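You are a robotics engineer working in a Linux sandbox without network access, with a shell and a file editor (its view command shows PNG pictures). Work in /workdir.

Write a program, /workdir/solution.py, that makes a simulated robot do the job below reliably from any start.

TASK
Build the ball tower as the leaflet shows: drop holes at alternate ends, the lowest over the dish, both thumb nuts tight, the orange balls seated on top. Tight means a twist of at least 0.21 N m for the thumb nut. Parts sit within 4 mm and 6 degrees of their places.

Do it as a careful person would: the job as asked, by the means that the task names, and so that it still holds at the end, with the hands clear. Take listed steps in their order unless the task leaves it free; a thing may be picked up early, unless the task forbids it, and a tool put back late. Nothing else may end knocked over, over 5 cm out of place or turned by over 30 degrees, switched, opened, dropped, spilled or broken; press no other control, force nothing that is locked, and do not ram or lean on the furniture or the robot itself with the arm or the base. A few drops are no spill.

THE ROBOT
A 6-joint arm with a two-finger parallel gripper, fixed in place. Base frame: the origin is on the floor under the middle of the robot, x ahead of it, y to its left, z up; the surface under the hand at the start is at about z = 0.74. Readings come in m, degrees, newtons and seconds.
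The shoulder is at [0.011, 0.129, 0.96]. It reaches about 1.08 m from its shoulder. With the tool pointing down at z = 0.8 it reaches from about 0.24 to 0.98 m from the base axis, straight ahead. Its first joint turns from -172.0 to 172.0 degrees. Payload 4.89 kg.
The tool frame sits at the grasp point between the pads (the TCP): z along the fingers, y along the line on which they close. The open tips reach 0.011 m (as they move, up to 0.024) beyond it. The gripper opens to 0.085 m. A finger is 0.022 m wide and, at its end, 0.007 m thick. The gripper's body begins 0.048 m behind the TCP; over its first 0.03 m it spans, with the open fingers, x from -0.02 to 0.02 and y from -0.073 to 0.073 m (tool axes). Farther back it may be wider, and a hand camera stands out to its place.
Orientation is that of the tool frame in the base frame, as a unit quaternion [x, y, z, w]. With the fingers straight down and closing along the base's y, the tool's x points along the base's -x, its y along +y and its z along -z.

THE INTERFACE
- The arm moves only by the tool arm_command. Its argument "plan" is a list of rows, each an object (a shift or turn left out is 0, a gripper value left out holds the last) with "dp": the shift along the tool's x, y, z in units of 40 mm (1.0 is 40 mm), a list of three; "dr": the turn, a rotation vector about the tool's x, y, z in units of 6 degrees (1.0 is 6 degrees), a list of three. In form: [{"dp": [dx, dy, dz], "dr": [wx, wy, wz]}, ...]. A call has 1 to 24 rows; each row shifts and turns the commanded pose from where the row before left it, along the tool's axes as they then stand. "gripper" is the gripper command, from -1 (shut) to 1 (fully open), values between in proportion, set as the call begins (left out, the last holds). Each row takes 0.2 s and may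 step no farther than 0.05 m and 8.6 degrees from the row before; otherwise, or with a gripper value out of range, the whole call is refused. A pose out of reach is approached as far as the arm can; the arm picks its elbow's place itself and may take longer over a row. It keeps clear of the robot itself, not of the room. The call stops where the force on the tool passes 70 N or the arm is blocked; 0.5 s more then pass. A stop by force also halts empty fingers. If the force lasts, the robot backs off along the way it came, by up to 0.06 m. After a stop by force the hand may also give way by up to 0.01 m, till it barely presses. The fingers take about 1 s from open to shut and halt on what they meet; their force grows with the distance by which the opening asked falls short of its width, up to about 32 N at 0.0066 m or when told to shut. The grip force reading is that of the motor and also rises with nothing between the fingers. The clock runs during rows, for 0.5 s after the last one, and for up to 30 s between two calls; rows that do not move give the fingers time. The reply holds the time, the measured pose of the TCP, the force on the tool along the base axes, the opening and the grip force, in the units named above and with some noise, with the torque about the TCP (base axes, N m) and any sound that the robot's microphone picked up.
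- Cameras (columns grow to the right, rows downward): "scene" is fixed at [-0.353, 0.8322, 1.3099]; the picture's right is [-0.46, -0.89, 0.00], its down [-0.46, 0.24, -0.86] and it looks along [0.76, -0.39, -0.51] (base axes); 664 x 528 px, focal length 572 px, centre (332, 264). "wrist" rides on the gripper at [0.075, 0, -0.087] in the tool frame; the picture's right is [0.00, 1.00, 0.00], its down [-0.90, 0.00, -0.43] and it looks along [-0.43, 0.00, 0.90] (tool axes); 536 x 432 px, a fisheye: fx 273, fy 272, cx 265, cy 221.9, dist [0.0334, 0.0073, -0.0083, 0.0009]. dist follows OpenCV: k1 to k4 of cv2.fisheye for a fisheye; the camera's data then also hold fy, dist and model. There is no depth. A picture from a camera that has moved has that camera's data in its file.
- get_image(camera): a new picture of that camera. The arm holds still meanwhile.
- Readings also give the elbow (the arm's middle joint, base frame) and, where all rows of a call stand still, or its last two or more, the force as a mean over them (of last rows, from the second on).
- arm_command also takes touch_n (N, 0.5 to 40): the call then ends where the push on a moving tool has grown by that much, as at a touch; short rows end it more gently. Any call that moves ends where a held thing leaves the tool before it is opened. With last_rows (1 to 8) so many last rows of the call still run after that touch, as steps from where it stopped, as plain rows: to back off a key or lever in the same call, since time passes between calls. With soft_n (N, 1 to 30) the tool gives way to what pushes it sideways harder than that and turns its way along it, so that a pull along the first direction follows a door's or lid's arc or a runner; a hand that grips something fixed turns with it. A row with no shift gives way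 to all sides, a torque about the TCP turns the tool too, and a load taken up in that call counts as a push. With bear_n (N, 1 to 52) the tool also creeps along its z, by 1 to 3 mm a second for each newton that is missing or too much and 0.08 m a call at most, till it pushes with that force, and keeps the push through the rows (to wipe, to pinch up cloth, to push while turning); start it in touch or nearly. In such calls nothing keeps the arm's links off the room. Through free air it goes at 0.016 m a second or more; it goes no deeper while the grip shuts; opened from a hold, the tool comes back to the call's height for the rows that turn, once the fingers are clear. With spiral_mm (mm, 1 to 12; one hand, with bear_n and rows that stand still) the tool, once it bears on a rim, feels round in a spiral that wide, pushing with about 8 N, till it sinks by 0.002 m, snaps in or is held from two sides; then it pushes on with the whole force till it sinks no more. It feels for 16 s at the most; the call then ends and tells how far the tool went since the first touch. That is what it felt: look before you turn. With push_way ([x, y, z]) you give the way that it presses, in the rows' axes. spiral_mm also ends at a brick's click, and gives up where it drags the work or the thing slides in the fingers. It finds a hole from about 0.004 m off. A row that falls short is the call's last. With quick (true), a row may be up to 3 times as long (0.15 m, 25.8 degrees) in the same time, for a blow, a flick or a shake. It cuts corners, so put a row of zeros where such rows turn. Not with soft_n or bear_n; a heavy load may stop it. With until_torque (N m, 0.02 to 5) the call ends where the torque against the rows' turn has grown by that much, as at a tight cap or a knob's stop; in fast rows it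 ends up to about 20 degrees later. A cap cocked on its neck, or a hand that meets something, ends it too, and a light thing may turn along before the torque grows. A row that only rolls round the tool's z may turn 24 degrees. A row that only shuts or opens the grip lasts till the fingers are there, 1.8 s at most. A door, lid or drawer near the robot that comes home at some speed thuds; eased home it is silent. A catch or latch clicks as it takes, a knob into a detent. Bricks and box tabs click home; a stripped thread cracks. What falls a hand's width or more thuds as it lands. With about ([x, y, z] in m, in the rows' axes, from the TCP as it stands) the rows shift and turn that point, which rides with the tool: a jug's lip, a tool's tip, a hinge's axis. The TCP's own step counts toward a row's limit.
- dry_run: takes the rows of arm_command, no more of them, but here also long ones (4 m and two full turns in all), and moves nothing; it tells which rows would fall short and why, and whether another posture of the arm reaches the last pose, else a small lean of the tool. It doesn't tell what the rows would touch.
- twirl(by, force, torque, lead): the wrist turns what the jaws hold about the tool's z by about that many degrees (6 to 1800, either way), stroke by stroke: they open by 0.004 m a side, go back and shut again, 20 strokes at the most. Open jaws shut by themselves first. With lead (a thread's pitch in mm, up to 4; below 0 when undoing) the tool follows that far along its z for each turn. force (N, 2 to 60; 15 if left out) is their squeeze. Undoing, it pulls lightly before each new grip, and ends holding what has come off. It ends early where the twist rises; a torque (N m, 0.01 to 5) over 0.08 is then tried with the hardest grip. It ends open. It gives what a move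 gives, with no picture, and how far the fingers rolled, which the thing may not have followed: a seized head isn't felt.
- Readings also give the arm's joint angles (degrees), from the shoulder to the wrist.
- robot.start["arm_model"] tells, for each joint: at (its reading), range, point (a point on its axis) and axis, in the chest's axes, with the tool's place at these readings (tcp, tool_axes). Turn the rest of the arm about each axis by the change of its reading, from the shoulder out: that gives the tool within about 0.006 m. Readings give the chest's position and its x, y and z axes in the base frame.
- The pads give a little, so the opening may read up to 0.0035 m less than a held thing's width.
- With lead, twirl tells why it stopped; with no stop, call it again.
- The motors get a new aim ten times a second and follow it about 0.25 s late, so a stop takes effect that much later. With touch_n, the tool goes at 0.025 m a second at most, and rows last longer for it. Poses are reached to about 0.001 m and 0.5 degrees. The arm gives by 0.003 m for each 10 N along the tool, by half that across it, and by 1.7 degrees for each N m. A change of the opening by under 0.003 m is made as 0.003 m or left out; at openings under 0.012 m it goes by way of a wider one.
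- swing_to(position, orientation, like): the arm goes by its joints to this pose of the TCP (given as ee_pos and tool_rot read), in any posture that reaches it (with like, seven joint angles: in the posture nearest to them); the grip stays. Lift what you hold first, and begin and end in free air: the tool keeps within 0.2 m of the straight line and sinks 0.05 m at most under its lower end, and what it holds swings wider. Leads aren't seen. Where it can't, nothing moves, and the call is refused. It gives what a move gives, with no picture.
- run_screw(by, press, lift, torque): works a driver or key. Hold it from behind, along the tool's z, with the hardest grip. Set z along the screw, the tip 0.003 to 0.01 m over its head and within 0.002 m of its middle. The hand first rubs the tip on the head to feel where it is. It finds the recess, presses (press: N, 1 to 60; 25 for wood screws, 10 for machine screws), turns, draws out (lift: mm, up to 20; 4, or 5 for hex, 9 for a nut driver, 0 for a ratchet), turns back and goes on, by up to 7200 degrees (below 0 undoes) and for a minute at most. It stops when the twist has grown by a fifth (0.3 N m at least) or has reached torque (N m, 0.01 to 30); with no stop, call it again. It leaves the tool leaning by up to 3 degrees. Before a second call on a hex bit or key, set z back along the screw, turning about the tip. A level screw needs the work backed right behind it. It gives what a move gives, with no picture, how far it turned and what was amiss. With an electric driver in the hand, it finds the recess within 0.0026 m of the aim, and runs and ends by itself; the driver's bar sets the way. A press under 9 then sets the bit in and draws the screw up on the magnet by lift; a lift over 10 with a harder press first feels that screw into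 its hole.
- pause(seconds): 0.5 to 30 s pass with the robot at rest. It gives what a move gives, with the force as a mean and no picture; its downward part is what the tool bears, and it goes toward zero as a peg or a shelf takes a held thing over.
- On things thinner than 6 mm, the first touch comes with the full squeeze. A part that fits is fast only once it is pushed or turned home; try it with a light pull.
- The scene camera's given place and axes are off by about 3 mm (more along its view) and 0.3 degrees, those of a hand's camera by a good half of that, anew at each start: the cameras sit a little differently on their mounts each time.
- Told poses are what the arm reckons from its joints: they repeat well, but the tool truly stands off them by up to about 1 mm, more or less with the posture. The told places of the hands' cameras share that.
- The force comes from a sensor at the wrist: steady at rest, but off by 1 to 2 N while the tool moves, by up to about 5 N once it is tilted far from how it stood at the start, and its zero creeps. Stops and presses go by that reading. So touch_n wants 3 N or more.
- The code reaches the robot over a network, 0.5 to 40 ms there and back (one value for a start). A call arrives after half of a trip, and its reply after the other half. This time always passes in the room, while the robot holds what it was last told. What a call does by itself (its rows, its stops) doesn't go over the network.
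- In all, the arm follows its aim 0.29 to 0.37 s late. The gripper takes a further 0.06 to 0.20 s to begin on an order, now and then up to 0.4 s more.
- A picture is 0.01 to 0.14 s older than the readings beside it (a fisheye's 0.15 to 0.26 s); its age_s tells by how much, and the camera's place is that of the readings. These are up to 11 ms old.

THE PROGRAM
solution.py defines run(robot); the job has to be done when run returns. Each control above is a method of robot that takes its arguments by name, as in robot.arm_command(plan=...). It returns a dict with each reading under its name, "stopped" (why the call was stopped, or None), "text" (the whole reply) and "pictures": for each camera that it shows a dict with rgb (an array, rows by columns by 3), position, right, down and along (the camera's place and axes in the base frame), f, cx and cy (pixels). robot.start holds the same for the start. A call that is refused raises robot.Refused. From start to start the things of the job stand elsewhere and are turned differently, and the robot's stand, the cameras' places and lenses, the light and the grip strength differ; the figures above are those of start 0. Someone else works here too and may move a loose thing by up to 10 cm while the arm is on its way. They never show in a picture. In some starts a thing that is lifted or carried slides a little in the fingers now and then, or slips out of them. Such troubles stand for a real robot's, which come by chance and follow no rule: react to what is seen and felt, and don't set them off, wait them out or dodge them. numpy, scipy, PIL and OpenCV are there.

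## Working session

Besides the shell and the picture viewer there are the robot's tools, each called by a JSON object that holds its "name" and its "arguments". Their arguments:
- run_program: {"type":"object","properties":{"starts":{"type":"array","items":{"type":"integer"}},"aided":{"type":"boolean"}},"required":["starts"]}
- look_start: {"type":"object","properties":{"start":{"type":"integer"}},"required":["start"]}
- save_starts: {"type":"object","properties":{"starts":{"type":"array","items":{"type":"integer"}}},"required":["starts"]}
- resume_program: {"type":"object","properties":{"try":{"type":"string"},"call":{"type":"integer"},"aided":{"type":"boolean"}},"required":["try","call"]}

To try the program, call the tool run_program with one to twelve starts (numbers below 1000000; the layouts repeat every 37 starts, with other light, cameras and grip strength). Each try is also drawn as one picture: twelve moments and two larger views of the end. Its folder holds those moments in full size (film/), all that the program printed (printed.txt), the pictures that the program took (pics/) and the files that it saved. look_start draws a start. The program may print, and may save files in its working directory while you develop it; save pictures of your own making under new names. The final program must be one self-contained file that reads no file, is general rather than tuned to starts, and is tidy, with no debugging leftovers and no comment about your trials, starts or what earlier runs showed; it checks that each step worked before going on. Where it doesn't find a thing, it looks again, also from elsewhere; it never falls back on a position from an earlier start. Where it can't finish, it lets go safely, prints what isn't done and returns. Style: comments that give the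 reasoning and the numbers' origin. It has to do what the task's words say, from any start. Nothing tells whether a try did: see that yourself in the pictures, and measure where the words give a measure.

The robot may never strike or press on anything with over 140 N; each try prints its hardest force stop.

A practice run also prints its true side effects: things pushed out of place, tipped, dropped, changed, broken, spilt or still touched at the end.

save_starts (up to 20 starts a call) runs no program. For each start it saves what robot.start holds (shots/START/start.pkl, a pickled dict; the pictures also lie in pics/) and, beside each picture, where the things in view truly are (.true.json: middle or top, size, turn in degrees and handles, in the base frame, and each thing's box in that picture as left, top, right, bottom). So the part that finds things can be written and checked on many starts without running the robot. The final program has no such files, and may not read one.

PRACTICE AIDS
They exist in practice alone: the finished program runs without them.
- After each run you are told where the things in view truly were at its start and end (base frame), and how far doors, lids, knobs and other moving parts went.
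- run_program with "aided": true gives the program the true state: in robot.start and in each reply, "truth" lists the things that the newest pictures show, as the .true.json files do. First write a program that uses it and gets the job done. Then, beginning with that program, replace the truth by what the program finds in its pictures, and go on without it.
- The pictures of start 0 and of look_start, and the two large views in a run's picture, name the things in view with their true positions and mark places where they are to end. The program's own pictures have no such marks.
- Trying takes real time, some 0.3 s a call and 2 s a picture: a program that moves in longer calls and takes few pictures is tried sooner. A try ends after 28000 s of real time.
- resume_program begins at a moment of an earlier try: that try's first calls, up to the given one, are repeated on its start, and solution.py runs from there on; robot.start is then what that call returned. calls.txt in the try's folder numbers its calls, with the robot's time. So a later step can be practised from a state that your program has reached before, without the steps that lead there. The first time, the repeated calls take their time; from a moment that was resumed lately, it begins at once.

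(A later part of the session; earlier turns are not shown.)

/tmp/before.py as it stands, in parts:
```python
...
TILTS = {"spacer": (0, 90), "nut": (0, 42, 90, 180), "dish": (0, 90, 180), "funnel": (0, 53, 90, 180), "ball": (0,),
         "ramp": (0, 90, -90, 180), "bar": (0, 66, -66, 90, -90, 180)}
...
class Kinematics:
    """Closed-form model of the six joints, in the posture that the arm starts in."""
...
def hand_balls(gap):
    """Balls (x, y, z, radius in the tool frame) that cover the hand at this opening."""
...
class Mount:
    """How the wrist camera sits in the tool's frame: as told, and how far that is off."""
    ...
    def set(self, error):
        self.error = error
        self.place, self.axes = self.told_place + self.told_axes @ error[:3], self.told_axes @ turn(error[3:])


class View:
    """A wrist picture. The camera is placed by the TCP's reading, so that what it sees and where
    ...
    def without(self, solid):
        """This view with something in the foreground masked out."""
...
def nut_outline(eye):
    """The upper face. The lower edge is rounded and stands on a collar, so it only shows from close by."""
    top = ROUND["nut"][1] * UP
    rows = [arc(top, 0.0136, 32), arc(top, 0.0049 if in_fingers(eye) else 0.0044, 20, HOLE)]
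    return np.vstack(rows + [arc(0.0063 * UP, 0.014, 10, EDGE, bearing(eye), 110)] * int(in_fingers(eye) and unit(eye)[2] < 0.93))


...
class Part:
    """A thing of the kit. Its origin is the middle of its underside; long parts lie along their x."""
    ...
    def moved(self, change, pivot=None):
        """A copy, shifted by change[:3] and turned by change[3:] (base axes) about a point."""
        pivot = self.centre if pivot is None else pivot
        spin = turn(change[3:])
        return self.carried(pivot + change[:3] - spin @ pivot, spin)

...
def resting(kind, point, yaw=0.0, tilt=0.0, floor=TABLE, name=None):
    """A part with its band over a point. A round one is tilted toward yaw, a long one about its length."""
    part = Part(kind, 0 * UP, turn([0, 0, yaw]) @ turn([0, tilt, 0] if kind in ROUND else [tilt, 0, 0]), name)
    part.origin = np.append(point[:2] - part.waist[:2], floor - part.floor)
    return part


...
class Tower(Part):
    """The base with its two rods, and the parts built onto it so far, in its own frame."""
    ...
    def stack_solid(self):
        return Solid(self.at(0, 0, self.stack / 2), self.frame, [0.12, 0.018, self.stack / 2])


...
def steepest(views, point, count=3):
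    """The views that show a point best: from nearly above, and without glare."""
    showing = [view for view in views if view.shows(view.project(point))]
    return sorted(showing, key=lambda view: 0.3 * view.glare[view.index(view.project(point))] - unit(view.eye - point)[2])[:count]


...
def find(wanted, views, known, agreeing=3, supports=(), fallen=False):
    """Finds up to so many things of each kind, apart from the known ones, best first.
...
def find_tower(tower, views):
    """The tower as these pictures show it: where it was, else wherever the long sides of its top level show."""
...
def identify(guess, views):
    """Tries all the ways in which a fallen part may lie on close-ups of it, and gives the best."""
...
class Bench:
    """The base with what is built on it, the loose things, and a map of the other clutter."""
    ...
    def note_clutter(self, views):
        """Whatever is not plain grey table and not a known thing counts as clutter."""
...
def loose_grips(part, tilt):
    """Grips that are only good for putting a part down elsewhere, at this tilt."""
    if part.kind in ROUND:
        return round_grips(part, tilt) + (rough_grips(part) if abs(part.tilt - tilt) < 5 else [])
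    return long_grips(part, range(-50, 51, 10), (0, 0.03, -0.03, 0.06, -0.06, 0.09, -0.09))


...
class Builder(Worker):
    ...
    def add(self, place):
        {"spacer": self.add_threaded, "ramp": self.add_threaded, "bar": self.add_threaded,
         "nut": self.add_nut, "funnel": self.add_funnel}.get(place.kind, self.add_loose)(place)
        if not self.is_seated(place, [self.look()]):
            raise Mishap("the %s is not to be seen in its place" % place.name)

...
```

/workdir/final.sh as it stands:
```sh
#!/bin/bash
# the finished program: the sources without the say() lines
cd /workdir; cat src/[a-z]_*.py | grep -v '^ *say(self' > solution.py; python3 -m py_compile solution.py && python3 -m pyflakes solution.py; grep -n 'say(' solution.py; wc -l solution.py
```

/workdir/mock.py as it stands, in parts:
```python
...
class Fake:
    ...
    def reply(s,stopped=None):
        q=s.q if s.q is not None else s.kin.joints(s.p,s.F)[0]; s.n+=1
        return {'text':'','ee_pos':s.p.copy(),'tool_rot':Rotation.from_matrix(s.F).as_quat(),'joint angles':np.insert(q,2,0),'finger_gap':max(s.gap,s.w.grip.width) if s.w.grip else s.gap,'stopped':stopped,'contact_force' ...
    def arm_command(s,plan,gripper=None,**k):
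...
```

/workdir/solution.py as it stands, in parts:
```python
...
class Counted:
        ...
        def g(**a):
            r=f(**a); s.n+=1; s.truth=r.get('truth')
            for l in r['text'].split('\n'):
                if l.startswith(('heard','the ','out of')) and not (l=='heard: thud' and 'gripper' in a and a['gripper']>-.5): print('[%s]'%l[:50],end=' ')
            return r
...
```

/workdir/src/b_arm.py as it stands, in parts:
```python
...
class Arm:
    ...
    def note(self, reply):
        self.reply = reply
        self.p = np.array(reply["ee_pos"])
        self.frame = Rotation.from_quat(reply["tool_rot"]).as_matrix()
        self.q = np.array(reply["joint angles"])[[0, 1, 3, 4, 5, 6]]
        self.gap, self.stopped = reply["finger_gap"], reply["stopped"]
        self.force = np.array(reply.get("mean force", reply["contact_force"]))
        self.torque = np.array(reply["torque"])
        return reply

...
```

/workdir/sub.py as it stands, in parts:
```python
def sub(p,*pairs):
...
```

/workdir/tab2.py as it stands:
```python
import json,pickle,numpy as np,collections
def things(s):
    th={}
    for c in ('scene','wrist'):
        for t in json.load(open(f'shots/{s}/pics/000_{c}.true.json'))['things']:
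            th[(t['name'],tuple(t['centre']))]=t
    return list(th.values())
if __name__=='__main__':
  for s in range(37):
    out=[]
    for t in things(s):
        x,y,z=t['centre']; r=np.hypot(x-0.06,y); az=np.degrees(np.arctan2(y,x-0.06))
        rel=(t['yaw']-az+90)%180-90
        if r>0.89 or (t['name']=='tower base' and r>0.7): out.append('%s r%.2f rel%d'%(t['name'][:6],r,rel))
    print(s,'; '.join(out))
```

```bash
cd /workdir && ./final.sh 2>/dev/null; cp solution.py /tmp/after.py; cat > /tmp/diff1.py <<'E'
import sys,pickle,importlib.util,numpy as np,cv2,glob
sys.path.insert(0,'/workdir')
def load(p,n):
    sp=importlib.util.spec_from_file_location(n,p); m=importlib.util.module_from_spec(sp); sp.loader.exec_module(m); return m
A,B=load('/tmp/before.py','a'),load('/tmp/after.py','b')
def views(M,run,idx):
    out=[]; mount=M.Mount.__new__(M.Mount); st=pickle.load(open(f'runs/{run}/view{idx[-1]+1:03d}.pkl','rb'))[4]
    mount.told_place,mount.told_axes=st['mount'][1:]; mount.set(st['mount'][0])
    for i in idx:
        d,tcp,fr,gap,_=pickle.load(open(f'runs/{run}/view{i:03d}.pkl','rb')); d=dict(d); d['rgb']=cv2.imdecode(d['rgb'],1)
        out.append(M.View(d,tcp,gap,mount))
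    return out,st
def sig(parts): return np.array([[*p.origin,*p.frame.ravel(),p.match] for p in parts])
res=[]
for M in (A,B):
    V,st=views(M,'056_start86',list(range(17))); base=M.Tower(M.Part(*st['base'])); r=[]
    F=M.find({**M.KIT,'base':0,'leaflet':2,'board':1},V,[base]); r.append(sig(F))
    r.append(sig(M.find({'nut':3,'ramp':2,'funnel':2},[v.without(base.stack_solid()) for v in V[3:8]],[base],supports=[base],fallen=True)))
    r.append(sig([M.find_tower(base.moved(np.array([.04,.03,0,0,0,20])),V[-4:])]))
    b=M.Bench(M.Kinematics(pickle.load(open('shots/12/start.pkl','rb')))); b.base,b.things=base,F; b.note_clutter(V); r+= [b.room_map,b.table_spots]
    for p in F:
        if p.kind in ('nut','bar','funnel','ramp'):
            r.append(sig([M.identify(p,M.steepest(V,p.centre,2))])) if p.kind in('nut','bar') else 0
            for tilt in M.TILTS[p.kind]:
                q=M.resting(p.kind,p.centre,p.yaw,tilt); G=M.loose_grips(q,tilt); r.append(np.array([[*g.point,g.cost,g.width,g.opening] for g in G]))
    r.append(M.nut_outline(np.array([.07,0,.08]))); r.append(M.hand_balls(.03))
    res.append(r)
print(len(res[0]),[a.shape==b.shape and float(np.abs(a-b).max(initial=0)) for a,b in zip(*res)])
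E
timeout 550 python3 /tmp/diff1.py
python3 - <<'E'
import ast,builtins,sys
src=open('/workdir/solution.py').read(); t=ast.parse(src)
defined=set(dir(builtins))
for n in ast.walk(t):
    if isinstance(n,(ast.FunctionDef,ast.ClassDef)): defined.add(n.name)
    if isinstance(n,ast.Name) and isinstance(n.ctx,ast.Store): defined.add(n.id)
    if isinstance(n,ast.arg): defined.add(n.arg)
    if isinstance(n,ast.alias): defined.add((n.asname or n.name))
    if isinstance(n,ast.ExceptHandler) and n.name: defined.add(n.name)
used={n.id for n in ast.walk(t) if isinstance(n,ast.Name) and isinstance(n.ctx,ast.Load)}|{n.attr for n in ast.walk(t) if isinstance(n,ast.Attribute) and isinstance(n.ctx,ast.Load)}
print('undefined',{n.id for n in ast.walk(t) if isinstance(n,ast.Name)}-defined)
print('unused',[n for n in defined-used-set(dir(builtins))])
print('attrs only stored',{n.attr for n in ast.walk(t) if isinstance(n,ast.Attribute) and isinstance(n.ctx,ast.Store)}-used)
for f in ast.walk(t):
    if isinstance(f,ast.FunctionDef):
        st={n.id for n in ast.walk(f) if isinstance(n,ast.Name) and isinstance(n.ctx,ast.Store)}|{a.arg for a in f.args.args}; ld={n.id for n in ast.walk(f) if isinstance(n,ast.Name) and isinstance(n.ctx,ast.Load)}
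        if st-ld-{'_','self'}: print(f.name,st-ld-{'_','self'})
E
```

```text
2274 solution.py
44 [0.0, 0.0, 0.0, 0.0, 0.0, 0.0, 0.0, 0.0, 0.0, 0.0, 0.0, 0.0, 0.0, 0.0, 0.0, 0.0, 0.0, 0.0, 0.0, 0.0, 0.0, 0.0, 0.0, 0.0, 0.0, 0.0, 0.0, 0.0, 0.0, 0.0, 0.0, 0.0, 0.0, 0.0, 0.0, 0.0, 0.0, 0.0, 0.0, 0.0, 0.0, 0.0, 0.0, 0.0]
undefined set()
unused ['run', '_']
attrs only stored set()
leaflet_outline {'eye'}
```

```bash
cd /workdir && grep -n "\.torque" src/*.py; python3 - <<'E'
from sub import sub
sub('src/b_arm.py',('''        self.torque = np.array(reply["torque"])\n''',''))
E
sed -i 's/ && python3 -m pyflakes solution.py//' final.sh; ./final.sh; cp solution.py final_060.py; cp -r src src_060; grep -n -i -E "trial|start [0-9]|run [0-9]|debug|todo|open\(|pickle" solution.py
```

```text
src/b_arm.py:230:        self.torque = np.array(reply["torque"])
2273 solution.py
874:        trials = [part.moved((amount + nudge) @ freedom, pivot) for nudge in nudges]
875:        rows = [np.zeros((0, len(trials)))]
877:            edges = find_edges(trials[0], view, reach)
879:            rows.append(np.column_stack([misses(trial, view, edges) for trial in trials]) * weights)
```

{"name": "run_program", "arguments": {"starts": [200,201,202,203,204,205,206,207,208,209]}}

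```text
start 200: the program ran to its end; ended at 1417 s after 521 calls; force stops 0; side effects: none; picture: runs/060_start200/film.png
truly, at the start (base frame, m): tower base middle [0.607, 0.287, 0.851], turned 33.0 degrees; catch dish middle [0.445, 0.74, 0.748], turned 140.0 degrees; metal spacer middle [0.336, 0.643, 0.76], turned 100.0 degrees; metal spacer middle [0.514, 0.514, 0.752], turned -98.0 degrees; red tower ramp middle [0.696, 0.202, 0.747], turned -136.0 degrees; metal spacer middle [0.612, 0.423, 0.752], turned 16.0 degrees; metal spacer middle [0.394, 0.374, 0.752], turned -78.0 degrees; yellow tower ramp middle [0.922, 0.333, 0.747], turned -50.0 degrees; metal spacer middle [0.453, 0.397, 0.752], turned 133.0 degrees; metal spacer middle [0.544, 0.727, 0.752], turned 112.0 degrees; green tower ramp middle [0.693, 0.085, 0.747], turned 36.0 degrees; metal spacer middle [0.477, 0.449, 0.752], turned -158.0 degrees; metal spacer middle [0.571, 0.439, 0.752], turned -14.0 degrees; blue tower ramp middle [0.885, 0.264, 0.747], turned 142.0 degrees; top bar middle [0.924, 0.48, 0.754], turned 125.0 degrees; orange ball middle [0.258, 0.665, 0.749], turned 116.0 degrees
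truly, at the end (base frame, m): tower base middle [0.607, 0.287, 0.851], turned 33.0 degrees; catch dish middle [0.664, 0.324, 0.769], turned -24.0 degrees; metal spacer middle [0.517, 0.228, 0.89], turned 56.0 degrees; metal spacer middle [0.517, 0.228, 0.851], turned -99.0 degrees; red tower ramp middle [0.607, 0.286, 0.792], turned 33.0 degrees; metal spacer middle [0.698, 0.346, 0.851], turned -20.0 degrees; metal spacer middle [0.517, 0.227, 0.773], turned -78.0 degrees; yellow tower ramp middle [0.608, 0.287, 0.831], turned -147.0 degrees; metal spacer middle [0.697, 0.346, 0.773], turned 152.0 degrees; metal spacer middle [0.698, 0.346, 0.89], turned 87.0 degrees; green tower ramp middle [0.607, 0.287, 0.87], turned 33.0 degrees; metal spacer middle [0.517, 0.227, 0.812], turned 150.0 degrees; metal spacer middle [0.698, 0.346, 0.812], turned -18.0 degrees; blue tower ramp middle [0.607, 0.286, 0.909], turned -147.0 degrees; top bar middle [0.607, 0.287, 0.931], turned 33.0 degrees; orange ball middle [0.555, 0.253, 0.951], turned 91.0 degrees
The tower is built.

start 201: the program ran to its end; ended at 1633 s after 623 calls; force stops 0; side effects: none; picture: runs/060_start201/film.png
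truly, at the start (base frame, m): tower base middle [0.665, 0.513, 0.851], turned -132.0 degrees; catch dish middle [0.505, 0.833, 0.748], turned 20.0 degrees; metal spacer middle [0.556, 0.75, 0.752], turned 43.0 degrees; metal spacer middle [0.514, 0.461, 0.752], turned 136.0 degrees; red tower ramp middle [0.809, 0.297, 0.747], turned -35.0 degrees; metal spacer middle [0.304, 0.82, 0.752], turned 172.0 degrees; metal spacer middle [0.529, 0.531, 0.752], turned 51.0 degrees; yellow tower ramp middle [0.901, 0.406, 0.747], turned -45.0 degrees; metal spacer middle [0.442, 0.785, 0.748], turned -36.0 degrees; metal spacer middle [0.608, 0.597, 0.752], turned -47.0 degrees; green tower ramp middle [0.602, 0.179, 0.747], turned -25.0 degrees; metal spacer middle [0.648, 0.681, 0.752], turned 86.0 degrees; metal spacer middle [0.461, 0.398, 0.752], turned -114.0 degrees; blue tower ramp middle [0.916, 0.624, 0.747], turned 154.0 degrees; top bar middle [0.943, 0.453, 0.754], turned -51.0 degrees; orange ball middle [0.281, 0.566, 0.749], turned -18.0 degrees
truly, at the end (base frame, m): tower base middle [0.636, 0.488, 0.851], turned -133.0 degrees; catch dish middle [0.59, 0.437, 0.769], turned 109.0 degrees; metal spacer middle [0.562, 0.409, 0.851], turned -29.0 degrees; metal spacer middle [0.563, 0.408, 0.773], turned -170.0 degrees; red tower ramp middle [0.636, 0.489, 0.792], turned -133.0 degrees; metal spacer middle [0.709, 0.567, 0.851], turned 147.0 degrees; metal spacer middle [0.709, 0.568, 0.812], turned -24.0 degrees; yellow tower ramp middle [0.636, 0.487, 0.831], turned 47.0 degrees; metal spacer middle [0.563, 0.409, 0.89], turned -126.0 degrees; metal spacer middle [0.563, 0.409, 0.812], turned -5.0 degrees; green tower ramp middle [0.637, 0.488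, 0.87], turned -133.0 degrees; metal spacer middle [0.71, 0.567, 0.89], turned 170.0 degrees; metal spacer middle [0.71, 0.568, 0.773], turned -163.0 degrees; blue tower ramp middle [0.636, 0.487, 0.909], turned 47.0 degrees; top bar middle [0.636, 0.489, 0.93], turned -133.0 degrees; orange ball middle [0.651, 0.505, 0.951], turned -30.0 degrees
Trying again, since the spacer is not in the fingers.
The tower is built.

start 202: the program ran to its end; ended at 1399 s after 520 calls; force stops 0; side effects: none; picture: runs/060_start202/film.png
truly, at the start (base frame, m): tower base middle [0.449, 0.397, 0.851], turned -139.0 degrees; catch dish middle [0.357, 0.706, 0.748], turned 47.0 degrees; metal spacer middle [0.426, 0.652, 0.752], turned -39.0 degrees; metal spacer middle [0.285, 0.672, 0.752], turned 63.0 degrees; red tower ramp middle [0.751, 0.113, 0.747], turned -48.0 degrees; metal spacer middle [0.499, 0.31, 0.752], turned 179.0 degrees; metal spacer middle [0.549, 0.348, 0.752], turned -109.0 degrees; yellow tower ramp middle [0.535, 0.191, 0.747], turned -139.0 degrees; metal spacer middle [0.367, 0.452, 0.76], turned 41.0 degrees; metal spacer middle [0.628, 0.382, 0.752], turned -5.0 degrees; green tower ramp middle [0.641, 0.029, 0.747], turned 119.0 degrees; metal spacer middle [0.54, 0.561, 0.752], turned 110.0 degrees; metal spacer middle [0.399, 0.498, 0.76], turned 162.0 degrees; blue tower ramp middle [0.768, 0.24, 0.747], turned 134.0 degrees; top bar middle [0.921, 0.253, 0.754], turned -19.0 degrees; orange ball middle [0.177, 0.53, 0.749], turned 128.0 degrees
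truly, at the end (base frame, m): tower base middle [0.449, 0.397, 0.851], turned -139.0 degrees; catch dish middle [0.398, 0.353, 0.769], turned 58.0 degrees; metal spacer middle [0.367, 0.327, 0.89], turned -52.0 degrees; metal spacer middle [0.367, 0.327, 0.851], turned -62.0 degrees; red tower ramp middle [0.45, 0.397, 0.792], turned -139.0 degrees; metal spacer middle [0.531, 0.468, 0.773], turned -126.0 degrees; metal spacer middle [0.53, 0.468, 0.812], turned -51.0 degrees; yellow tower ramp middle [0.449, 0.397, 0.831], turned 41.0 degrees; metal spacer middle [0.367, 0.327, 0.773], turned 5.0 degrees; metal spacer middle [0.531, 0.468, 0.851], turned 29.0 degrees; green tower ramp middle [0.449, 0.397, 0.87], turned -140.0 degrees; metal spacer middle [0.531, 0.467, 0.89], turned 106.0 degrees; metal spacer middle [0.367, 0.327, 0.812], turned 149.0 degrees; blue tower ramp middle [0.449, 0.397, 0.909], turned 40.0 degrees; top bar middle [0.449, 0.397, 0.931], turned -139.0 degrees; orange ball middle [0.496, 0.437, 0.951], turned 109.0 degrees
The tower is built.

start 203: the program ran to its end; ended at 1542 s after 541 calls; force stops 0; side effects: none; picture: runs/060_start203/film.png
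truly, at the start (base frame, m): tower base middle [0.373, 0.299, 0.851], turned 49.0 degrees; catch dish middle [0.305, 0.758, 0.748], turned -49.0 degrees; metal spacer middle [0.385, 0.643, 0.752], turned 166.0 degrees; metal spacer middle [0.298, 0.389, 0.752], turned -51.0 degrees; red tower ramp middle [0.654, 0.203, 0.747], turned -45.0 degrees; metal spacer middle [0.169, 0.535, 0.752], turned 83.0 degrees; metal spacer middle [0.212, 0.72, 0.752], turned 85.0 degrees; yellow tower ramp middle [0.931, 0.258, 0.747], turned -124.0 degrees; metal spacer middle [0.45, 0.461, 0.752], turned -163.0 degrees; metal spacer middle [0.414, 0.544, 0.752], turned 140.0 degrees; green tower ramp middle [0.488, 0.088, 0.747], turned -78.0 degrees; metal spacer middle [0.338, 0.442, 0.752], turned -63.0 degrees; metal spacer middle [0.298, 0.879, 0.752], turned 138.0 degrees; blue tower ramp middle [0.59, 0.428, 0.747], turned 138.0 degrees; top bar middle [0.884, 0.386, 0.754], turned 19.0 degrees; orange ball middle [0.215, 0.608, 0.755], turned 135.0 degrees
truly, at the end (base frame, m): tower base middle [0.373, 0.299, 0.851], turned 49.0 degrees; catch dish middle [0.418, 0.35, 0.769], turned 24.0 degrees; metal spacer middle [0.444, 0.379, 0.851], turned 136.0 degrees; metal spacer middle [0.302, 0.217, 0.773], turned -97.0 degrees; red tower ramp middle [0.372, 0.299, 0.792], turned 49.0 degrees; metal spacer middle [0.302, 0.217, 0.812], turned 41.0 degrees; metal spacer middle [0.302, 0.218, 0.89], turned 42.0 degrees; yellow tower ramp middle [0.373, 0.299, 0.831], turned -132.0 degrees; metal spacer middle [0.444, 0.38, 0.812], turned -164.0 degrees; metal spacer middle [0.302, 0.217, 0.851], turned 84.0 degrees; green tower ramp middle [0.373, 0.298, 0.87],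 turned 49.0 degrees; metal spacer middle [0.444, 0.38, 0.773], turned -56.0 degrees; metal spacer middle [0.444, 0.38, 0.89], turned 130.0 degrees; blue tower ramp middle [0.373, 0.299, 0.909], turned -132.0 degrees; top bar middle [0.373, 0.298, 0.931], turned 49.0 degrees; orange ball middle [0.332, 0.252, 0.951], turned 124.0 degrees
Trying again, since the dish is not where it was.
The tower is built.

start 204: the program ran to its end; ended at 1356 s after 513 calls; force stops 0; side effects: none; picture: runs/060_start204/film.png
truly, at the start (base frame, m): tower base middle [0.479, 0.278, 0.851], turned -117.0 degrees; catch dish middle [0.419, 0.639, 0.748], turned 44.0 degrees; metal spacer middle [0.371, 0.352, 0.752], turned -173.0 degrees; metal spacer middle [0.478, 0.497, 0.752], turned 162.0 degrees; red tower ramp middle [0.717, 0.186, 0.747], turned -44.0 degrees; metal spacer middle [0.218, 0.363, 0.752], turned -130.0 degrees; metal spacer middle [0.341, 0.403, 0.752], turned -13.0 degrees; yellow tower ramp middle [0.843, 0.242, 0.747], turned -45.0 degrees; metal spacer middle [0.295, 0.277, 0.752], turned -2.0 degrees; metal spacer middle [0.194, 0.694, 0.752], turned -150.0 degrees; green tower ramp middle [0.608, 0.076, 0.747], turned 141.0 degrees; metal spacer middle [0.441, 0.479, 0.752], turned 126.0 degrees; metal spacer middle [0.44, 0.391, 0.752], turned -111.0 degrees; blue tower ramp middle [0.786, 0.198, 0.747], turned 133.0 degrees; top bar middle [0.854, 0.364, 0.754], turned 136.0 degrees; orange ball middle [0.107, 0.487, 0.749], turned 24.0 degrees
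truly, at the end (base frame, m): tower base middle [0.478, 0.278, 0.851], turned -117.0 degrees; catch dish middle [0.446, 0.218, 0.769], turned 17.0 degrees; metal spacer middle [0.527, 0.374, 0.812], turned -170.0 degrees; metal spacer middle [0.527, 0.374, 0.89], turned 138.0 degrees; red tower ramp middle [0.478, 0.279, 0.792], turned -117.0 degrees; metal spacer middle [0.429, 0.181, 0.773], turned -160.0 degrees; metal spacer middle [0.429, 0.182, 0.812], turned -89.0 degrees; yellow tower ramp middle [0.477, 0.278, 0.831], turned 63.0 degrees; metal spacer middle [0.527, 0.374, 0.773], turned 14.0 degrees; metal spacer middle [0.429, 0.182, 0.89], turned 137.0 degrees; green tower ramp middle [0.478, 0.278, 0.87], turned -117.0 degrees; metal spacer middle [0.428, 0.182, 0.851], turned 69.0 degrees; metal spacer middle [0.527, 0.373, 0.851], turned -165.0 degrees; blue tower ramp middle [0.478, 0.277, 0.909], turned 63.0 degrees; top bar middle [0.478, 0.278, 0.931], turned -117.0 degrees; orange ball middle [0.506, 0.333, 0.951], turned 12.0 degrees
The tower is built.

start 205: the program ran to its end; ended at 1380 s after 506 calls; force stops 0; side effects: none; picture: runs/060_start205/film.png
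truly, at the start (base frame, m): tower base middle [0.531, 0.406, 0.851], turned 81.0 degrees; catch dish middle [0.399, 0.843, 0.748], turned 81.0 degrees; metal spacer middle [0.452, 0.575, 0.76], turned 146.0 degrees; metal spacer middle [0.465, 0.824, 0.752], turned -13.0 degrees; red tower ramp middle [0.805, 0.237, 0.747], turned -41.0 degrees; metal spacer middle [0.62, 0.656, 0.752], turned -25.0 degrees; metal spacer middle [0.33, 0.772, 0.752], turned -98.0 degrees; yellow tower ramp middle [0.881, 0.358, 0.747], turned -47.0 degrees; metal spacer middle [0.291, 0.493, 0.752], turned 144.0 degrees; metal spacer middle [0.385, 0.449, 0.752], turned -56.0 degrees; green tower ramp middle [0.657, 0.189, 0.747], turned -18.0 degrees; metal spacer middle [0.236, 0.682, 0.752], turned 107.0 degrees; metal spacer middle [0.41, 0.666, 0.76], turned 21.0 degrees; blue tower ramp middle [0.812, 0.317, 0.747], turned 133.0 degrees; top bar middle [1.039, 0.387, 0.754], turned 179.0 degrees; orange ball middle [0.314, 0.562, 0.749], turned 44.0 degrees
truly, at the end (base frame, m): tower base middle [0.531, 0.406, 0.851], turned 81.0 degrees; catch dish middle [0.542, 0.473, 0.769], turned 147.0 degrees; metal spacer middle [0.515, 0.299, 0.812], turned 151.0 degrees; metal spacer middle [0.548, 0.512, 0.89], turned -38.0 degrees; red tower ramp middle [0.531, 0.405, 0.792], turned 81.0 degrees; metal spacer middle [0.514, 0.299, 0.89], turned -45.0 degrees; metal spacer middle [0.547, 0.513, 0.851], turned -163.0 degrees; yellow tower ramp middle [0.532, 0.406, 0.831], turned -99.0 degrees; metal spacer middle [0.515, 0.299, 0.773], turned 143.0 degrees; metal spacer middle [0.548, 0.512, 0.773], turned -105.0 degrees; green tower ramp middle [0.531, 0.405, 0.87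], turned 81.0 degrees; metal spacer middle [0.547, 0.512, 0.812], turned 87.0 degrees; metal spacer middle [0.514, 0.299, 0.851], turned -1.0 degrees; blue tower ramp middle [0.531, 0.406, 0.909], turned -99.0 degrees; top bar middle [0.531, 0.406, 0.931], turned 81.0 degrees; orange ball middle [0.528, 0.384, 0.951], turned 66.0 degrees
The tower is built.

start 206: the program ran to its end; ended at 1717 s after 685 calls; force stops 0; side effects: none; picture: runs/060_start206/film.png
truly, at the start (base frame, m): tower base middle [0.576, 0.441, 0.851], turned -45.0 degrees; catch dish middle [0.454, 0.784, 0.748], turned 21.0 degrees; metal spacer middle [0.202, 0.536, 0.752], turned 168.0 degrees; metal spacer middle [0.742, 0.524, 0.752], turned -126.0 degrees; red tower ramp middle [0.791, 0.254, 0.747], turned -44.0 degrees; metal spacer middle [0.358, 0.391, 0.752], turned -175.0 degrees; metal spacer middle [0.438, 0.468, 0.752], turned 120.0 degrees; yellow tower ramp middle [0.878, 0.381, 0.747], turned -48.0 degrees; metal spacer middle [0.311, 0.432, 0.752], turned 54.0 degrees; metal spacer middle [0.542, 0.367, 0.752], turned 117.0 degrees; green tower ramp middle [0.67, 0.157, 0.747], turned 165.0 degrees; metal spacer middle [0.658, 0.484, 0.752], turned -137.0 degrees; metal spacer middle [0.483, 0.329, 0.752], turned -148.0 degrees; blue tower ramp middle [0.77, 0.37, 0.747], turned -41.0 degrees; top bar middle [1.013, 0.454, 0.754], turned -31.0 degrees; orange ball middle [0.259, 0.585, 0.749], turned -178.0 degrees
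truly, at the end (base frame, m): tower base middle [0.575, 0.441, 0.851], turned -45.0 degrees; catch dish middle [0.622, 0.393, 0.769], turned -23.0 degrees; metal spacer middle [0.652, 0.364, 0.89], turned -99.0 degrees; red tower ramp middle [0.575, 0.441, 0.792], turned -45.0 degrees; yellow tower ramp middle [0.576, 0.44, 0.831], turned 135.0 degrees; metal spacer middle [0.651, 0.364, 0.851], turned 126.0 degrees; green tower ramp middle [0.575, 0.441, 0.87], turned -45.0 degrees; metal spacer middle [0.5, 0.517, 0.89], turned -125.0 degrees; blue tower ramp middle [0.576, 0.44, 0.909], turned 135.0 degrees; top bar middle [0.575, 0.44, 0.931], turned -45.0 degrees; orange ball middle [0.532, 0.484, 0.951], turned 76.0 degrees; orange ball middle [0.56, 0.456, 0.951], turned 43.0 degrees; ball hopper middle [0.61, 0.405, 0.952], turned -3.0 degrees; thumb nut middle [0.651, 0.364, 0.952], turned -38.0 degrees; thumb nut middle [0.499, 0.518, 0.952], turned 177.0 degrees
Trying again, since the red has swung too far in the fingers.
Trying again, since the fingers came down on something beside the yellow.
The tower is built.

start 207: the program ran to its end; ended at 1476 s after 571 calls; force stops 0; side effects: none; picture: runs/060_start207/film.png
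truly, at the start (base frame, m): tower base middle [0.543, 0.441, 0.851], turned 57.0 degrees; catch dish middle [0.316, 0.82, 0.748], turned -128.0 degrees; metal spacer middle [0.274, 0.76, 0.752], turned 95.0 degrees; metal spacer middle [0.426, 0.7, 0.76], turned -173.0 degrees; red tower ramp middle [0.726, 0.295, 0.747], turned -39.0 degrees; metal spacer middle [0.401, 0.615, 0.76], turned -10.0 degrees; metal spacer middle [0.374, 0.861, 0.752], turned -47.0 degrees; yellow tower ramp middle [0.88, 0.563, 0.747], turned 155.0 degrees; metal spacer middle [0.607, 0.672, 0.752], turned -7.0 degrees; metal spacer middle [0.371, 0.468, 0.752], turned 24.0 degrees; green tower ramp middle [0.629, 0.116, 0.747], turned 132.0 degrees; metal spacer middle [0.29, 0.428, 0.752], turned 8.0 degrees; metal spacer middle [0.543, 0.678, 0.752], turned -14.0 degrees; blue tower ramp middle [0.828, 0.304, 0.747], turned 139.0 degrees; top bar middle [0.804, 0.497, 0.754], turned -43.0 degrees; orange ball middle [0.181, 0.548, 0.749], turned -81.0 degrees
truly, at the end (base frame, m): tower base middle [0.543, 0.441, 0.851], turned 57.0 degrees; catch dish middle [0.579, 0.499, 0.769], turned 34.0 degrees; metal spacer middle [0.484, 0.35, 0.851], turned 50.0 degrees; metal spacer middle [0.601, 0.532, 0.812], turned 138.0 degrees; red tower ramp middle [0.543, 0.441, 0.792], turned 57.0 degrees; metal spacer middle [0.485, 0.35, 0.812], turned -45.0 degrees; metal spacer middle [0.601, 0.532, 0.89], turned -80.0 degrees; yellow tower ramp middle [0.543, 0.441, 0.831], turned -123.0 degrees; metal spacer middle [0.485, 0.35, 0.89], turned 46.0 degrees; metal spacer middle [0.601, 0.531, 0.773], turned -8.0 degrees; green tower ramp middle [0.542, 0.441, 0.87], turned 57.0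 degrees; metal spacer middle [0.485, 0.35, 0.773], turned -13.0 degrees; metal spacer middle [0.601, 0.531, 0.851], turned -52.0 degrees; blue tower ramp middle [0.543, 0.442, 0.909], turned -122.0 degrees; top bar middle [0.543, 0.441, 0.931], turned 58.0 degrees; orange ball middle [0.51, 0.389, 0.951], turned -85.0 degrees
Trying again, since the spacer is not where it was.
The tower is built.

start 208: the program ran to its end; ended at 1629 s after 610 calls; force stops 0; side effects: none; picture: runs/060_start208/film.png
truly, at the start (base frame, m): tower base middle [0.645, 0.453, 0.851], turned -47.0 degrees; catch dish middle [0.521, 0.835, 0.748], turned -52.0 degrees; metal spacer middle [0.636, 0.595, 0.752], turned 23.0 degrees; metal spacer middle [0.418, 0.508, 0.752], turned -128.0 degrees; red tower ramp middle [0.878, 0.295, 0.747], turned -57.0 degrees; metal spacer middle [0.403, 0.78, 0.752], turned 169.0 degrees; metal spacer middle [0.662, 0.314, 0.752], turned 114.0 degrees; yellow tower ramp middle [0.928, 0.387, 0.747], turned -46.0 degrees; metal spacer middle [0.311, 0.671, 0.752], turned 89.0 degrees; metal spacer middle [0.383, 0.544, 0.752], turned 26.0 degrees; green tower ramp middle [0.832, 0.196, 0.747], turned 137.0 degrees; metal spacer middle [0.754, 0.541, 0.752], turned 110.0 degrees; metal spacer middle [0.555, 0.33, 0.752], turned 146.0 degrees; blue tower ramp middle [0.772, 0.117, 0.747], turned -50.0 degrees; top bar middle [0.938, 0.515, 0.754], turned 142.0 degrees; orange ball middle [0.41, 0.64, 0.755], turned 136.0 degrees
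truly, at the end (base frame, m): tower base middle [0.645, 0.453, 0.851], turned -47.0 degrees; catch dish middle [0.691, 0.403, 0.769], turned -99.0 degrees; metal spacer middle [0.571, 0.532, 0.89], turned -29.0 degrees; metal spacer middle [0.718, 0.373, 0.773], turned -138.0 degrees; red tower ramp middle [0.645, 0.453, 0.792], turned -47.0 degrees; metal spacer middle [0.718, 0.373, 0.851], turned 70.0 degrees; metal spacer middle [0.718, 0.373, 0.812], turned 135.0 degrees; yellow tower ramp middle [0.645, 0.452, 0.831], turned 132.0 degrees; metal spacer middle [0.572, 0.533, 0.851], turned 62.0 degrees; metal spacer middle [0.572, 0.532, 0.812], turned 25.0 degrees; green tower ramp middle [0.645, 0.453, 0.87], turned -47.0 degrees; metal spacer middle [0.718, 0.374, 0.89], turned -139.0 degrees; metal spacer middle [0.572, 0.532, 0.773], turned 160.0 degrees; blue tower ramp middle [0.645, 0.452, 0.909], turned 133.0 degrees; top bar middle [0.645, 0.452, 0.931], turned -47.0 degrees; orange ball middle [0.603, 0.498, 0.951], turned 44.0 degrees
Trying again, since the spacer is not in the fingers.
The tower is built.

start 209: the program ran to its end; ended at 1704 s after 719 calls; force stops 0; side effects: none; picture: runs/060_start209/film.png
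truly, at the start (base frame, m): tower base middle [0.282, -0.492, 0.851], turned 106.0 degrees; catch dish middle [0.679, -0.768, 0.748], turned 64.0 degrees; metal spacer middle [0.513, -0.519, 0.752], turned 61.0 degrees; metal spacer middle [0.351, -0.771, 0.752], turned 18.0 degrees; red tower ramp middle [0.061, -0.946, 0.747], turned 161.0 degrees; metal spacer middle [0.44, -0.584, 0.752], turned 76.0 degrees; metal spacer middle [0.393, -0.703, 0.752], turned -79.0 degrees; yellow tower ramp middle [0.061, -0.757, 0.747], turned -180.0 degrees; metal spacer middle [0.616, -0.727, 0.752], turned 143.0 degrees; metal spacer middle [0.762, -0.554, 0.752], turned -119.0 degrees; green tower ramp middle [-0.032, -0.422, 0.747], turned 144.0 degrees; metal spacer middle [0.534, -0.576, 0.76], turned 66.0 degrees; metal spacer middle [0.456, -0.531, 0.752], turned -174.0 degrees; blue tower ramp middle [0.061, -0.637, 0.747], turned -19.0 degrees; top bar middle [0.036, -0.822, 0.754], turned 177.0 degrees; orange ball middle [0.737, -0.5, 0.749], turned -118.0 degrees
truly, at the end (base frame, m): tower base middle [0.283, -0.491, 0.851], turned 106.0 degrees; catch dish middle [0.263, -0.426, 0.769], turned -174.0 degrees; metal spacer middle [0.253, -0.387, 0.773], turned 42.0 degrees; metal spacer middle [0.252, -0.388, 0.851], turned 13.0 degrees; red tower ramp middle [0.283, -0.491, 0.792], turned 106.0 degrees; metal spacer middle [0.314, -0.594, 0.812], turned 74.0 degrees; metal spacer middle [0.314, -0.594, 0.851], turned -94.0 degrees; yellow tower ramp middle [0.283, -0.491, 0.831], turned -74.0 degrees; metal spacer middle [0.252, -0.387, 0.89], turned 113.0 degrees; metal spacer middle [0.314, -0.594, 0.89], turned -149.0 degrees; green tower ramp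 middle [0.283, -0.491, 0.87], turned 107.0 degrees; metal spacer middle [0.252, -0.387, 0.812], turned 20.0 degrees; metal spacer middle [0.314, -0.594, 0.773], turned -176.0 degrees; blue tower ramp middle [0.283, -0.49, 0.909], turned -74.0 degrees; top bar middle [0.283, -0.49, 0.931], turned 106.0 degrees; orange ball middle [0.301, -0.55, 0.951], turned -147.0 degrees
Trying again, since the green has swung too far in the fingers.
The tower is built.
```

```bash
cd /workdir; cmp solution.py final_060.py && cmp solution.py runs/060_start200/solution.py && echo same; ls runs/060_start200 runs/060_start200/film; for s in 200 201 202 203 204 205 206 207 208 209; do echo -n "$s: "; grep twirl runs/060_start$s/calls.txt | tr '\n' ';'; echo; done; python3 -c "
from PIL import Image; import glob
for f in sorted(glob.glob('runs/060_start200/film/*'))+['runs/060_start200/film.png']: print(f, Image.open(f).size if f.endswith(('png','jpg')) else '')"
```

```text
same
runs/060_start200:
calls.txt
film
film.png
pics
printed.txt
solution.py

runs/060_start200/film:
00_0s.png
01_33s.png
02_91s.png
03_153s.png
04_216s.png
05_302s.png
06_414s.png
07_573s.png
08_749s.png
09_999s.png
10_1232s.png
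11_1417s.png
200: 411 933.7 s twirl;412 999.3 s twirl;413 1035.8 s twirl;447 1166.1 s twirl;448 1232.1 s twirl;449 1268.2 s twirl;
201: 507 1149.0 s twirl;508 1212.8 s twirl;509 1248.9 s twirl;548 1381.4 s twirl;549 1445.5 s twirl;550 1481.8 s twirl;
202: 407 912.8 s twirl;408 978.7 s twirl;409 1015.9 s twirl;445 1146.3 s twirl;446 1214.6 s twirl;447 1251.2 s twirl;
203: 431 977.3 s twirl;432 1041.8 s twirl;433 1103.8 s twirl;434 1172.7 s twirl;469 1299.5 s twirl;470 1364.0 s twirl;471 1400.6 s twirl;
204: 401 880.0 s twirl;402 943.8 s twirl;403 980.0 s twirl;440 1113.6 s twirl;441 1177.7 s twirl;442 1213.8 s twirl;
205: 397 903.9 s twirl;398 969.2 s twirl;399 1006.4 s twirl;435 1137.2 s twirl;436 1202.6 s twirl;437 1239.5 s twirl;
206: 572 1222.7 s twirl;573 1288.0 s twirl;574 1324.7 s twirl;612 1462.3 s twirl;613 1527.8 s twirl;614 1564.5 s twirl;
207: 458 1002.6 s twirl;459 1066.5 s twirl;460 1101.7 s twirl;497 1236.5 s twirl;498 1300.3 s twirl;499 1335.9 s twirl;
208: 486 1108.3 s twirl;487 1174.4 s twirl;488 1210.5 s twirl;531 1364.3 s twirl;532 1429.8 s twirl;533 1466.7 s twirl;
209: 617 1246.2 s twirl;618 1311.4 s twirl;619 1347.7 s twirl;643 1458.4 s twirl;644 1524.9 s twirl;645 1561.6 s twirl;
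runs/060_start200/film/00_0s.png (640, 400)
runs/060_start200/film/01_33s.png (640, 400)
runs/060_start200/film/02_91s.png (640, 400)
runs/060_start200/film/03_153s.png (640, 400)
runs/060_start200/film/04_216s.png (640, 400)
runs/060_start200/film/05_302s.png (640, 400)
runs/060_start200/film/06_414s.png (640, 400)
runs/060_start200/film/07_573s.png (640, 400)
runs/060_start200/film/08_749s.png (640, 400)
runs/060_start200/film/09_999s.png (640, 400)
runs/060_start200/film/10_1232s.png (640, 400)
runs/060_start200/film/11_1417s.png (640, 400)
runs/060_start200/film.png (1280, 1000)
```

View /workdir/runs/060_start206/film.png

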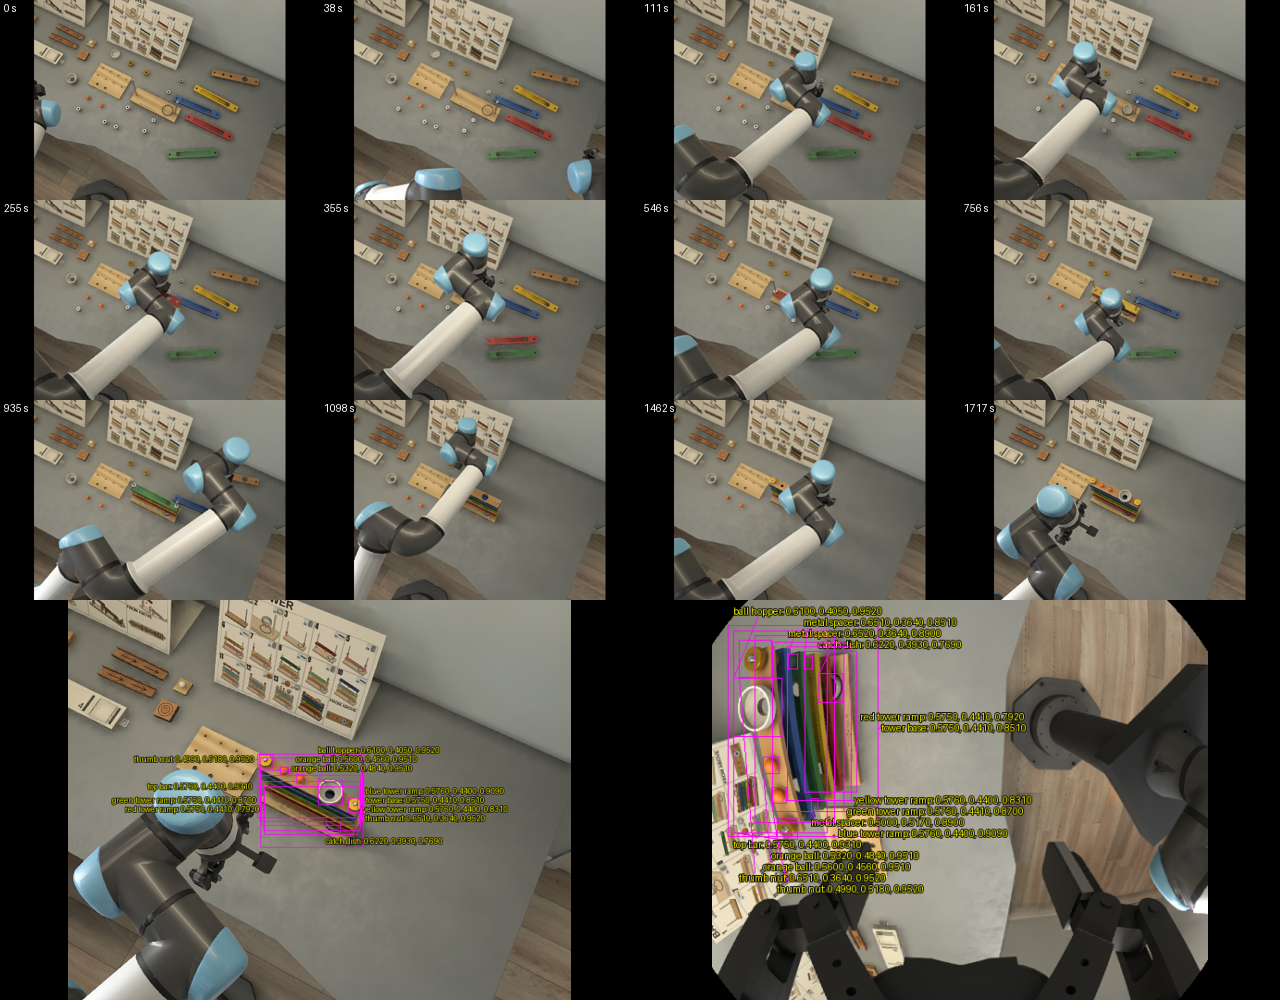

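```bash
cd /workdir && cat > t/ends.py <<'E'
"""end check: the program's last pictures of each try, cropped about the tower"""
import sys,glob,json,numpy as np,cv2
sys.path.insert(0,'/workdir')
run=sys.argv[1]; tiles=[]
for d in sorted(glob.glob(f'runs/{run}_start*')):
    im=cv2.imread(d+'/film.png'); big=im[600:1000,640:1280]
    pics=sorted(glob.glob(d+'/pics/*_wrist.png'))
    t=cv2.imread(pics[-1]); t=t[:340,70:470]; t=cv2.resize(t,(400,340))
    cv2.putText(t,d[-3:],(5,25),0,.8,(0,255,255),2); tiles.append(t)
while len(tiles)%4: tiles.append(np.zeros_like(tiles[0]))
cv2.imwrite('v/a.png',np.vstack([np.hstack(tiles[i:i+4]) for i in range(0,len(tiles),4)]))
E
python3 t/ends.py 060; sed -n 425,437p runs/060_start203/calls.txt; ls runs/060_start203/pics | grep png | tail -32 | tr '\n' ' '; cat runs/060_start203/pics/$(ls runs/060_start203/pics | grep json | tail -1)
```

```text
425 902.4 s arm_command
426 904.3 s arm_command
427 906.1 s arm_command
428 907.2 s arm_command
429 908.9 s arm_command
430 910.1 s arm_command
431 977.3 s twirl
432 1041.8 s twirl
433 1103.8 s twirl
434 1172.7 s twirl
435 1174.2 s arm_command
436 1176.1 s arm_command
437 1176.1 s get_image
431_wrist.png 436_wrist.png 441_wrist.png 443_wrist.png 446_wrist.png 454_wrist.png 459_wrist.png 463_wrist.png 469_wrist.png 490_wrist.png 494_wrist.png 498_wrist.png 507_wrist.png 511_wrist.png 516_wrist.png 529_wrist.png 533_wrist.png 537_wrist.png 542_wrist.png 548_wrist.png 551_wrist.png 555_wrist.png 560_wrist.png 567_wrist.png 570_wrist.png 574_wrist.png 579_wrist.png 585_wrist.png 588_wrist.png 590_wrist.png 592_wrist.png 594_wrist.png {"position": [0.4131, 0.2623, 1.1116], "right": [-0.6593, -0.7519, 0.0006], "down": [-0.6795, 0.5961, 0.4277], "along": [-0.3219, 0.2815, -0.9039], "f": 273.0, "cx": 265.0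, "cy": 221.9, "fy": 272.0, "dist": [0.0334, 0.0073, -0.0083, 0.0009], "model": "fisheye", "age_s": 0.189}
```

View /workdir/v/a.png

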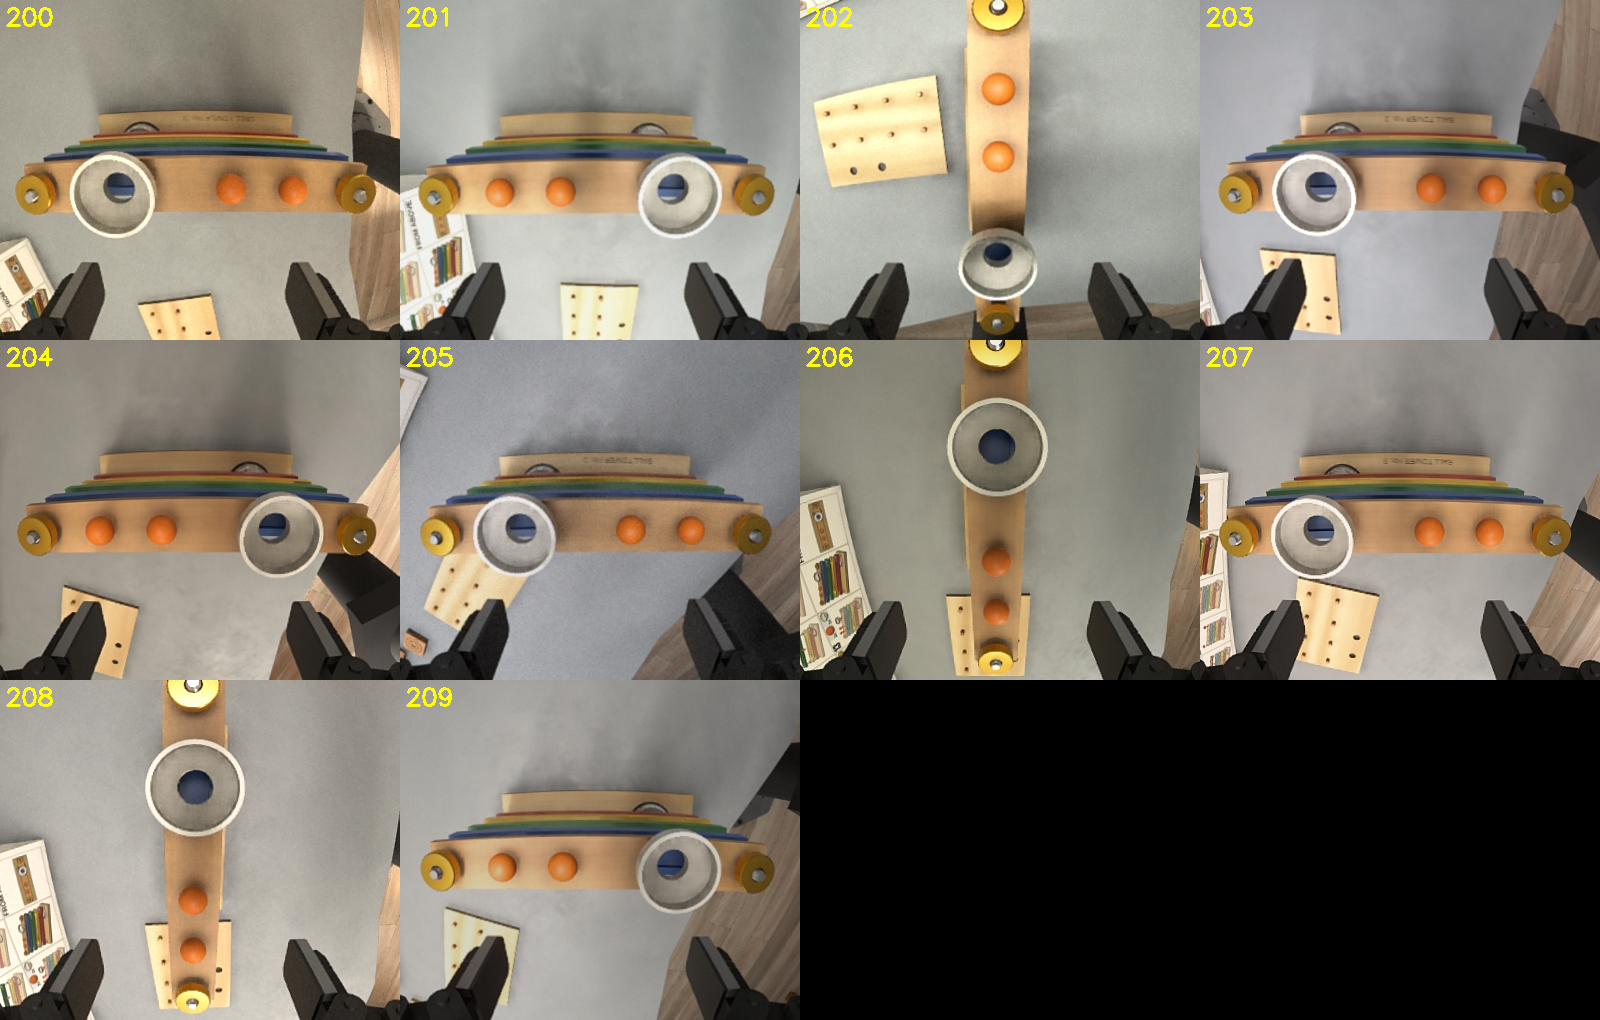

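```bash
cd /workdir; cat > t/e14.py <<'E'
import numpy as np
def run(robot):
    """dev: the fingers are open round a nut that was just twirled. Does a twist of 0.21 N m still turn it?"""
    print('LAST REPLY:', ' | '.join(l for l in robot.start['text'].split('\n') if not l.startswith(('joint','elbow','chest','truth')))[:700])
    def nuts(tag):
        robot.pause(seconds=0.6); out=[]
        for cam in ('wrist','scene'):
            r=robot.get_image(camera=cam); out+=[(cam,t['centre'],t['yaw']) for t in r.get('truth') or [] if 'nut' in t['name']]
        print(tag,out)
    def twist(n=25): return np.mean([robot.pause(seconds=0.5)['torque'][2] for _ in range(n)])
    nuts('before'); zero=twist()
    robot.arm_command(plan=[{'dp':[0,0,0]}]*6,gripper=-1); print('gripped %.3f'%(twist()-zero))
    for i in range(5):
        r=robot.arm_command(plan=[{'dr':[0,0,1/6]},{'dp':[0,0,0]},{'dp':[0,0,0]}])
        print('turned',i+1,'deg: twist %.3f'%(twist()-zero),'roll',r['joint angles'][-1],end=' '); nuts('')
    robot.arm_command(plan=[{'dp':[0,0,0]}]*5,gripper=0.05); nuts('after')
E
cp t/e14.py solution.py; python3 -c "
from tab2 import things; print(things(0)[0])"
```

```text
{'name': 'tower base', 'centre': [0.527, 0.424, 0.851], 'size': [0.25, 0.08, 0.223], 'yaw': -46.0, 'tilt': 0, 'foot_top_z': [0.74, 0.963], 'box': [267, 100, 519, 349]}
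```

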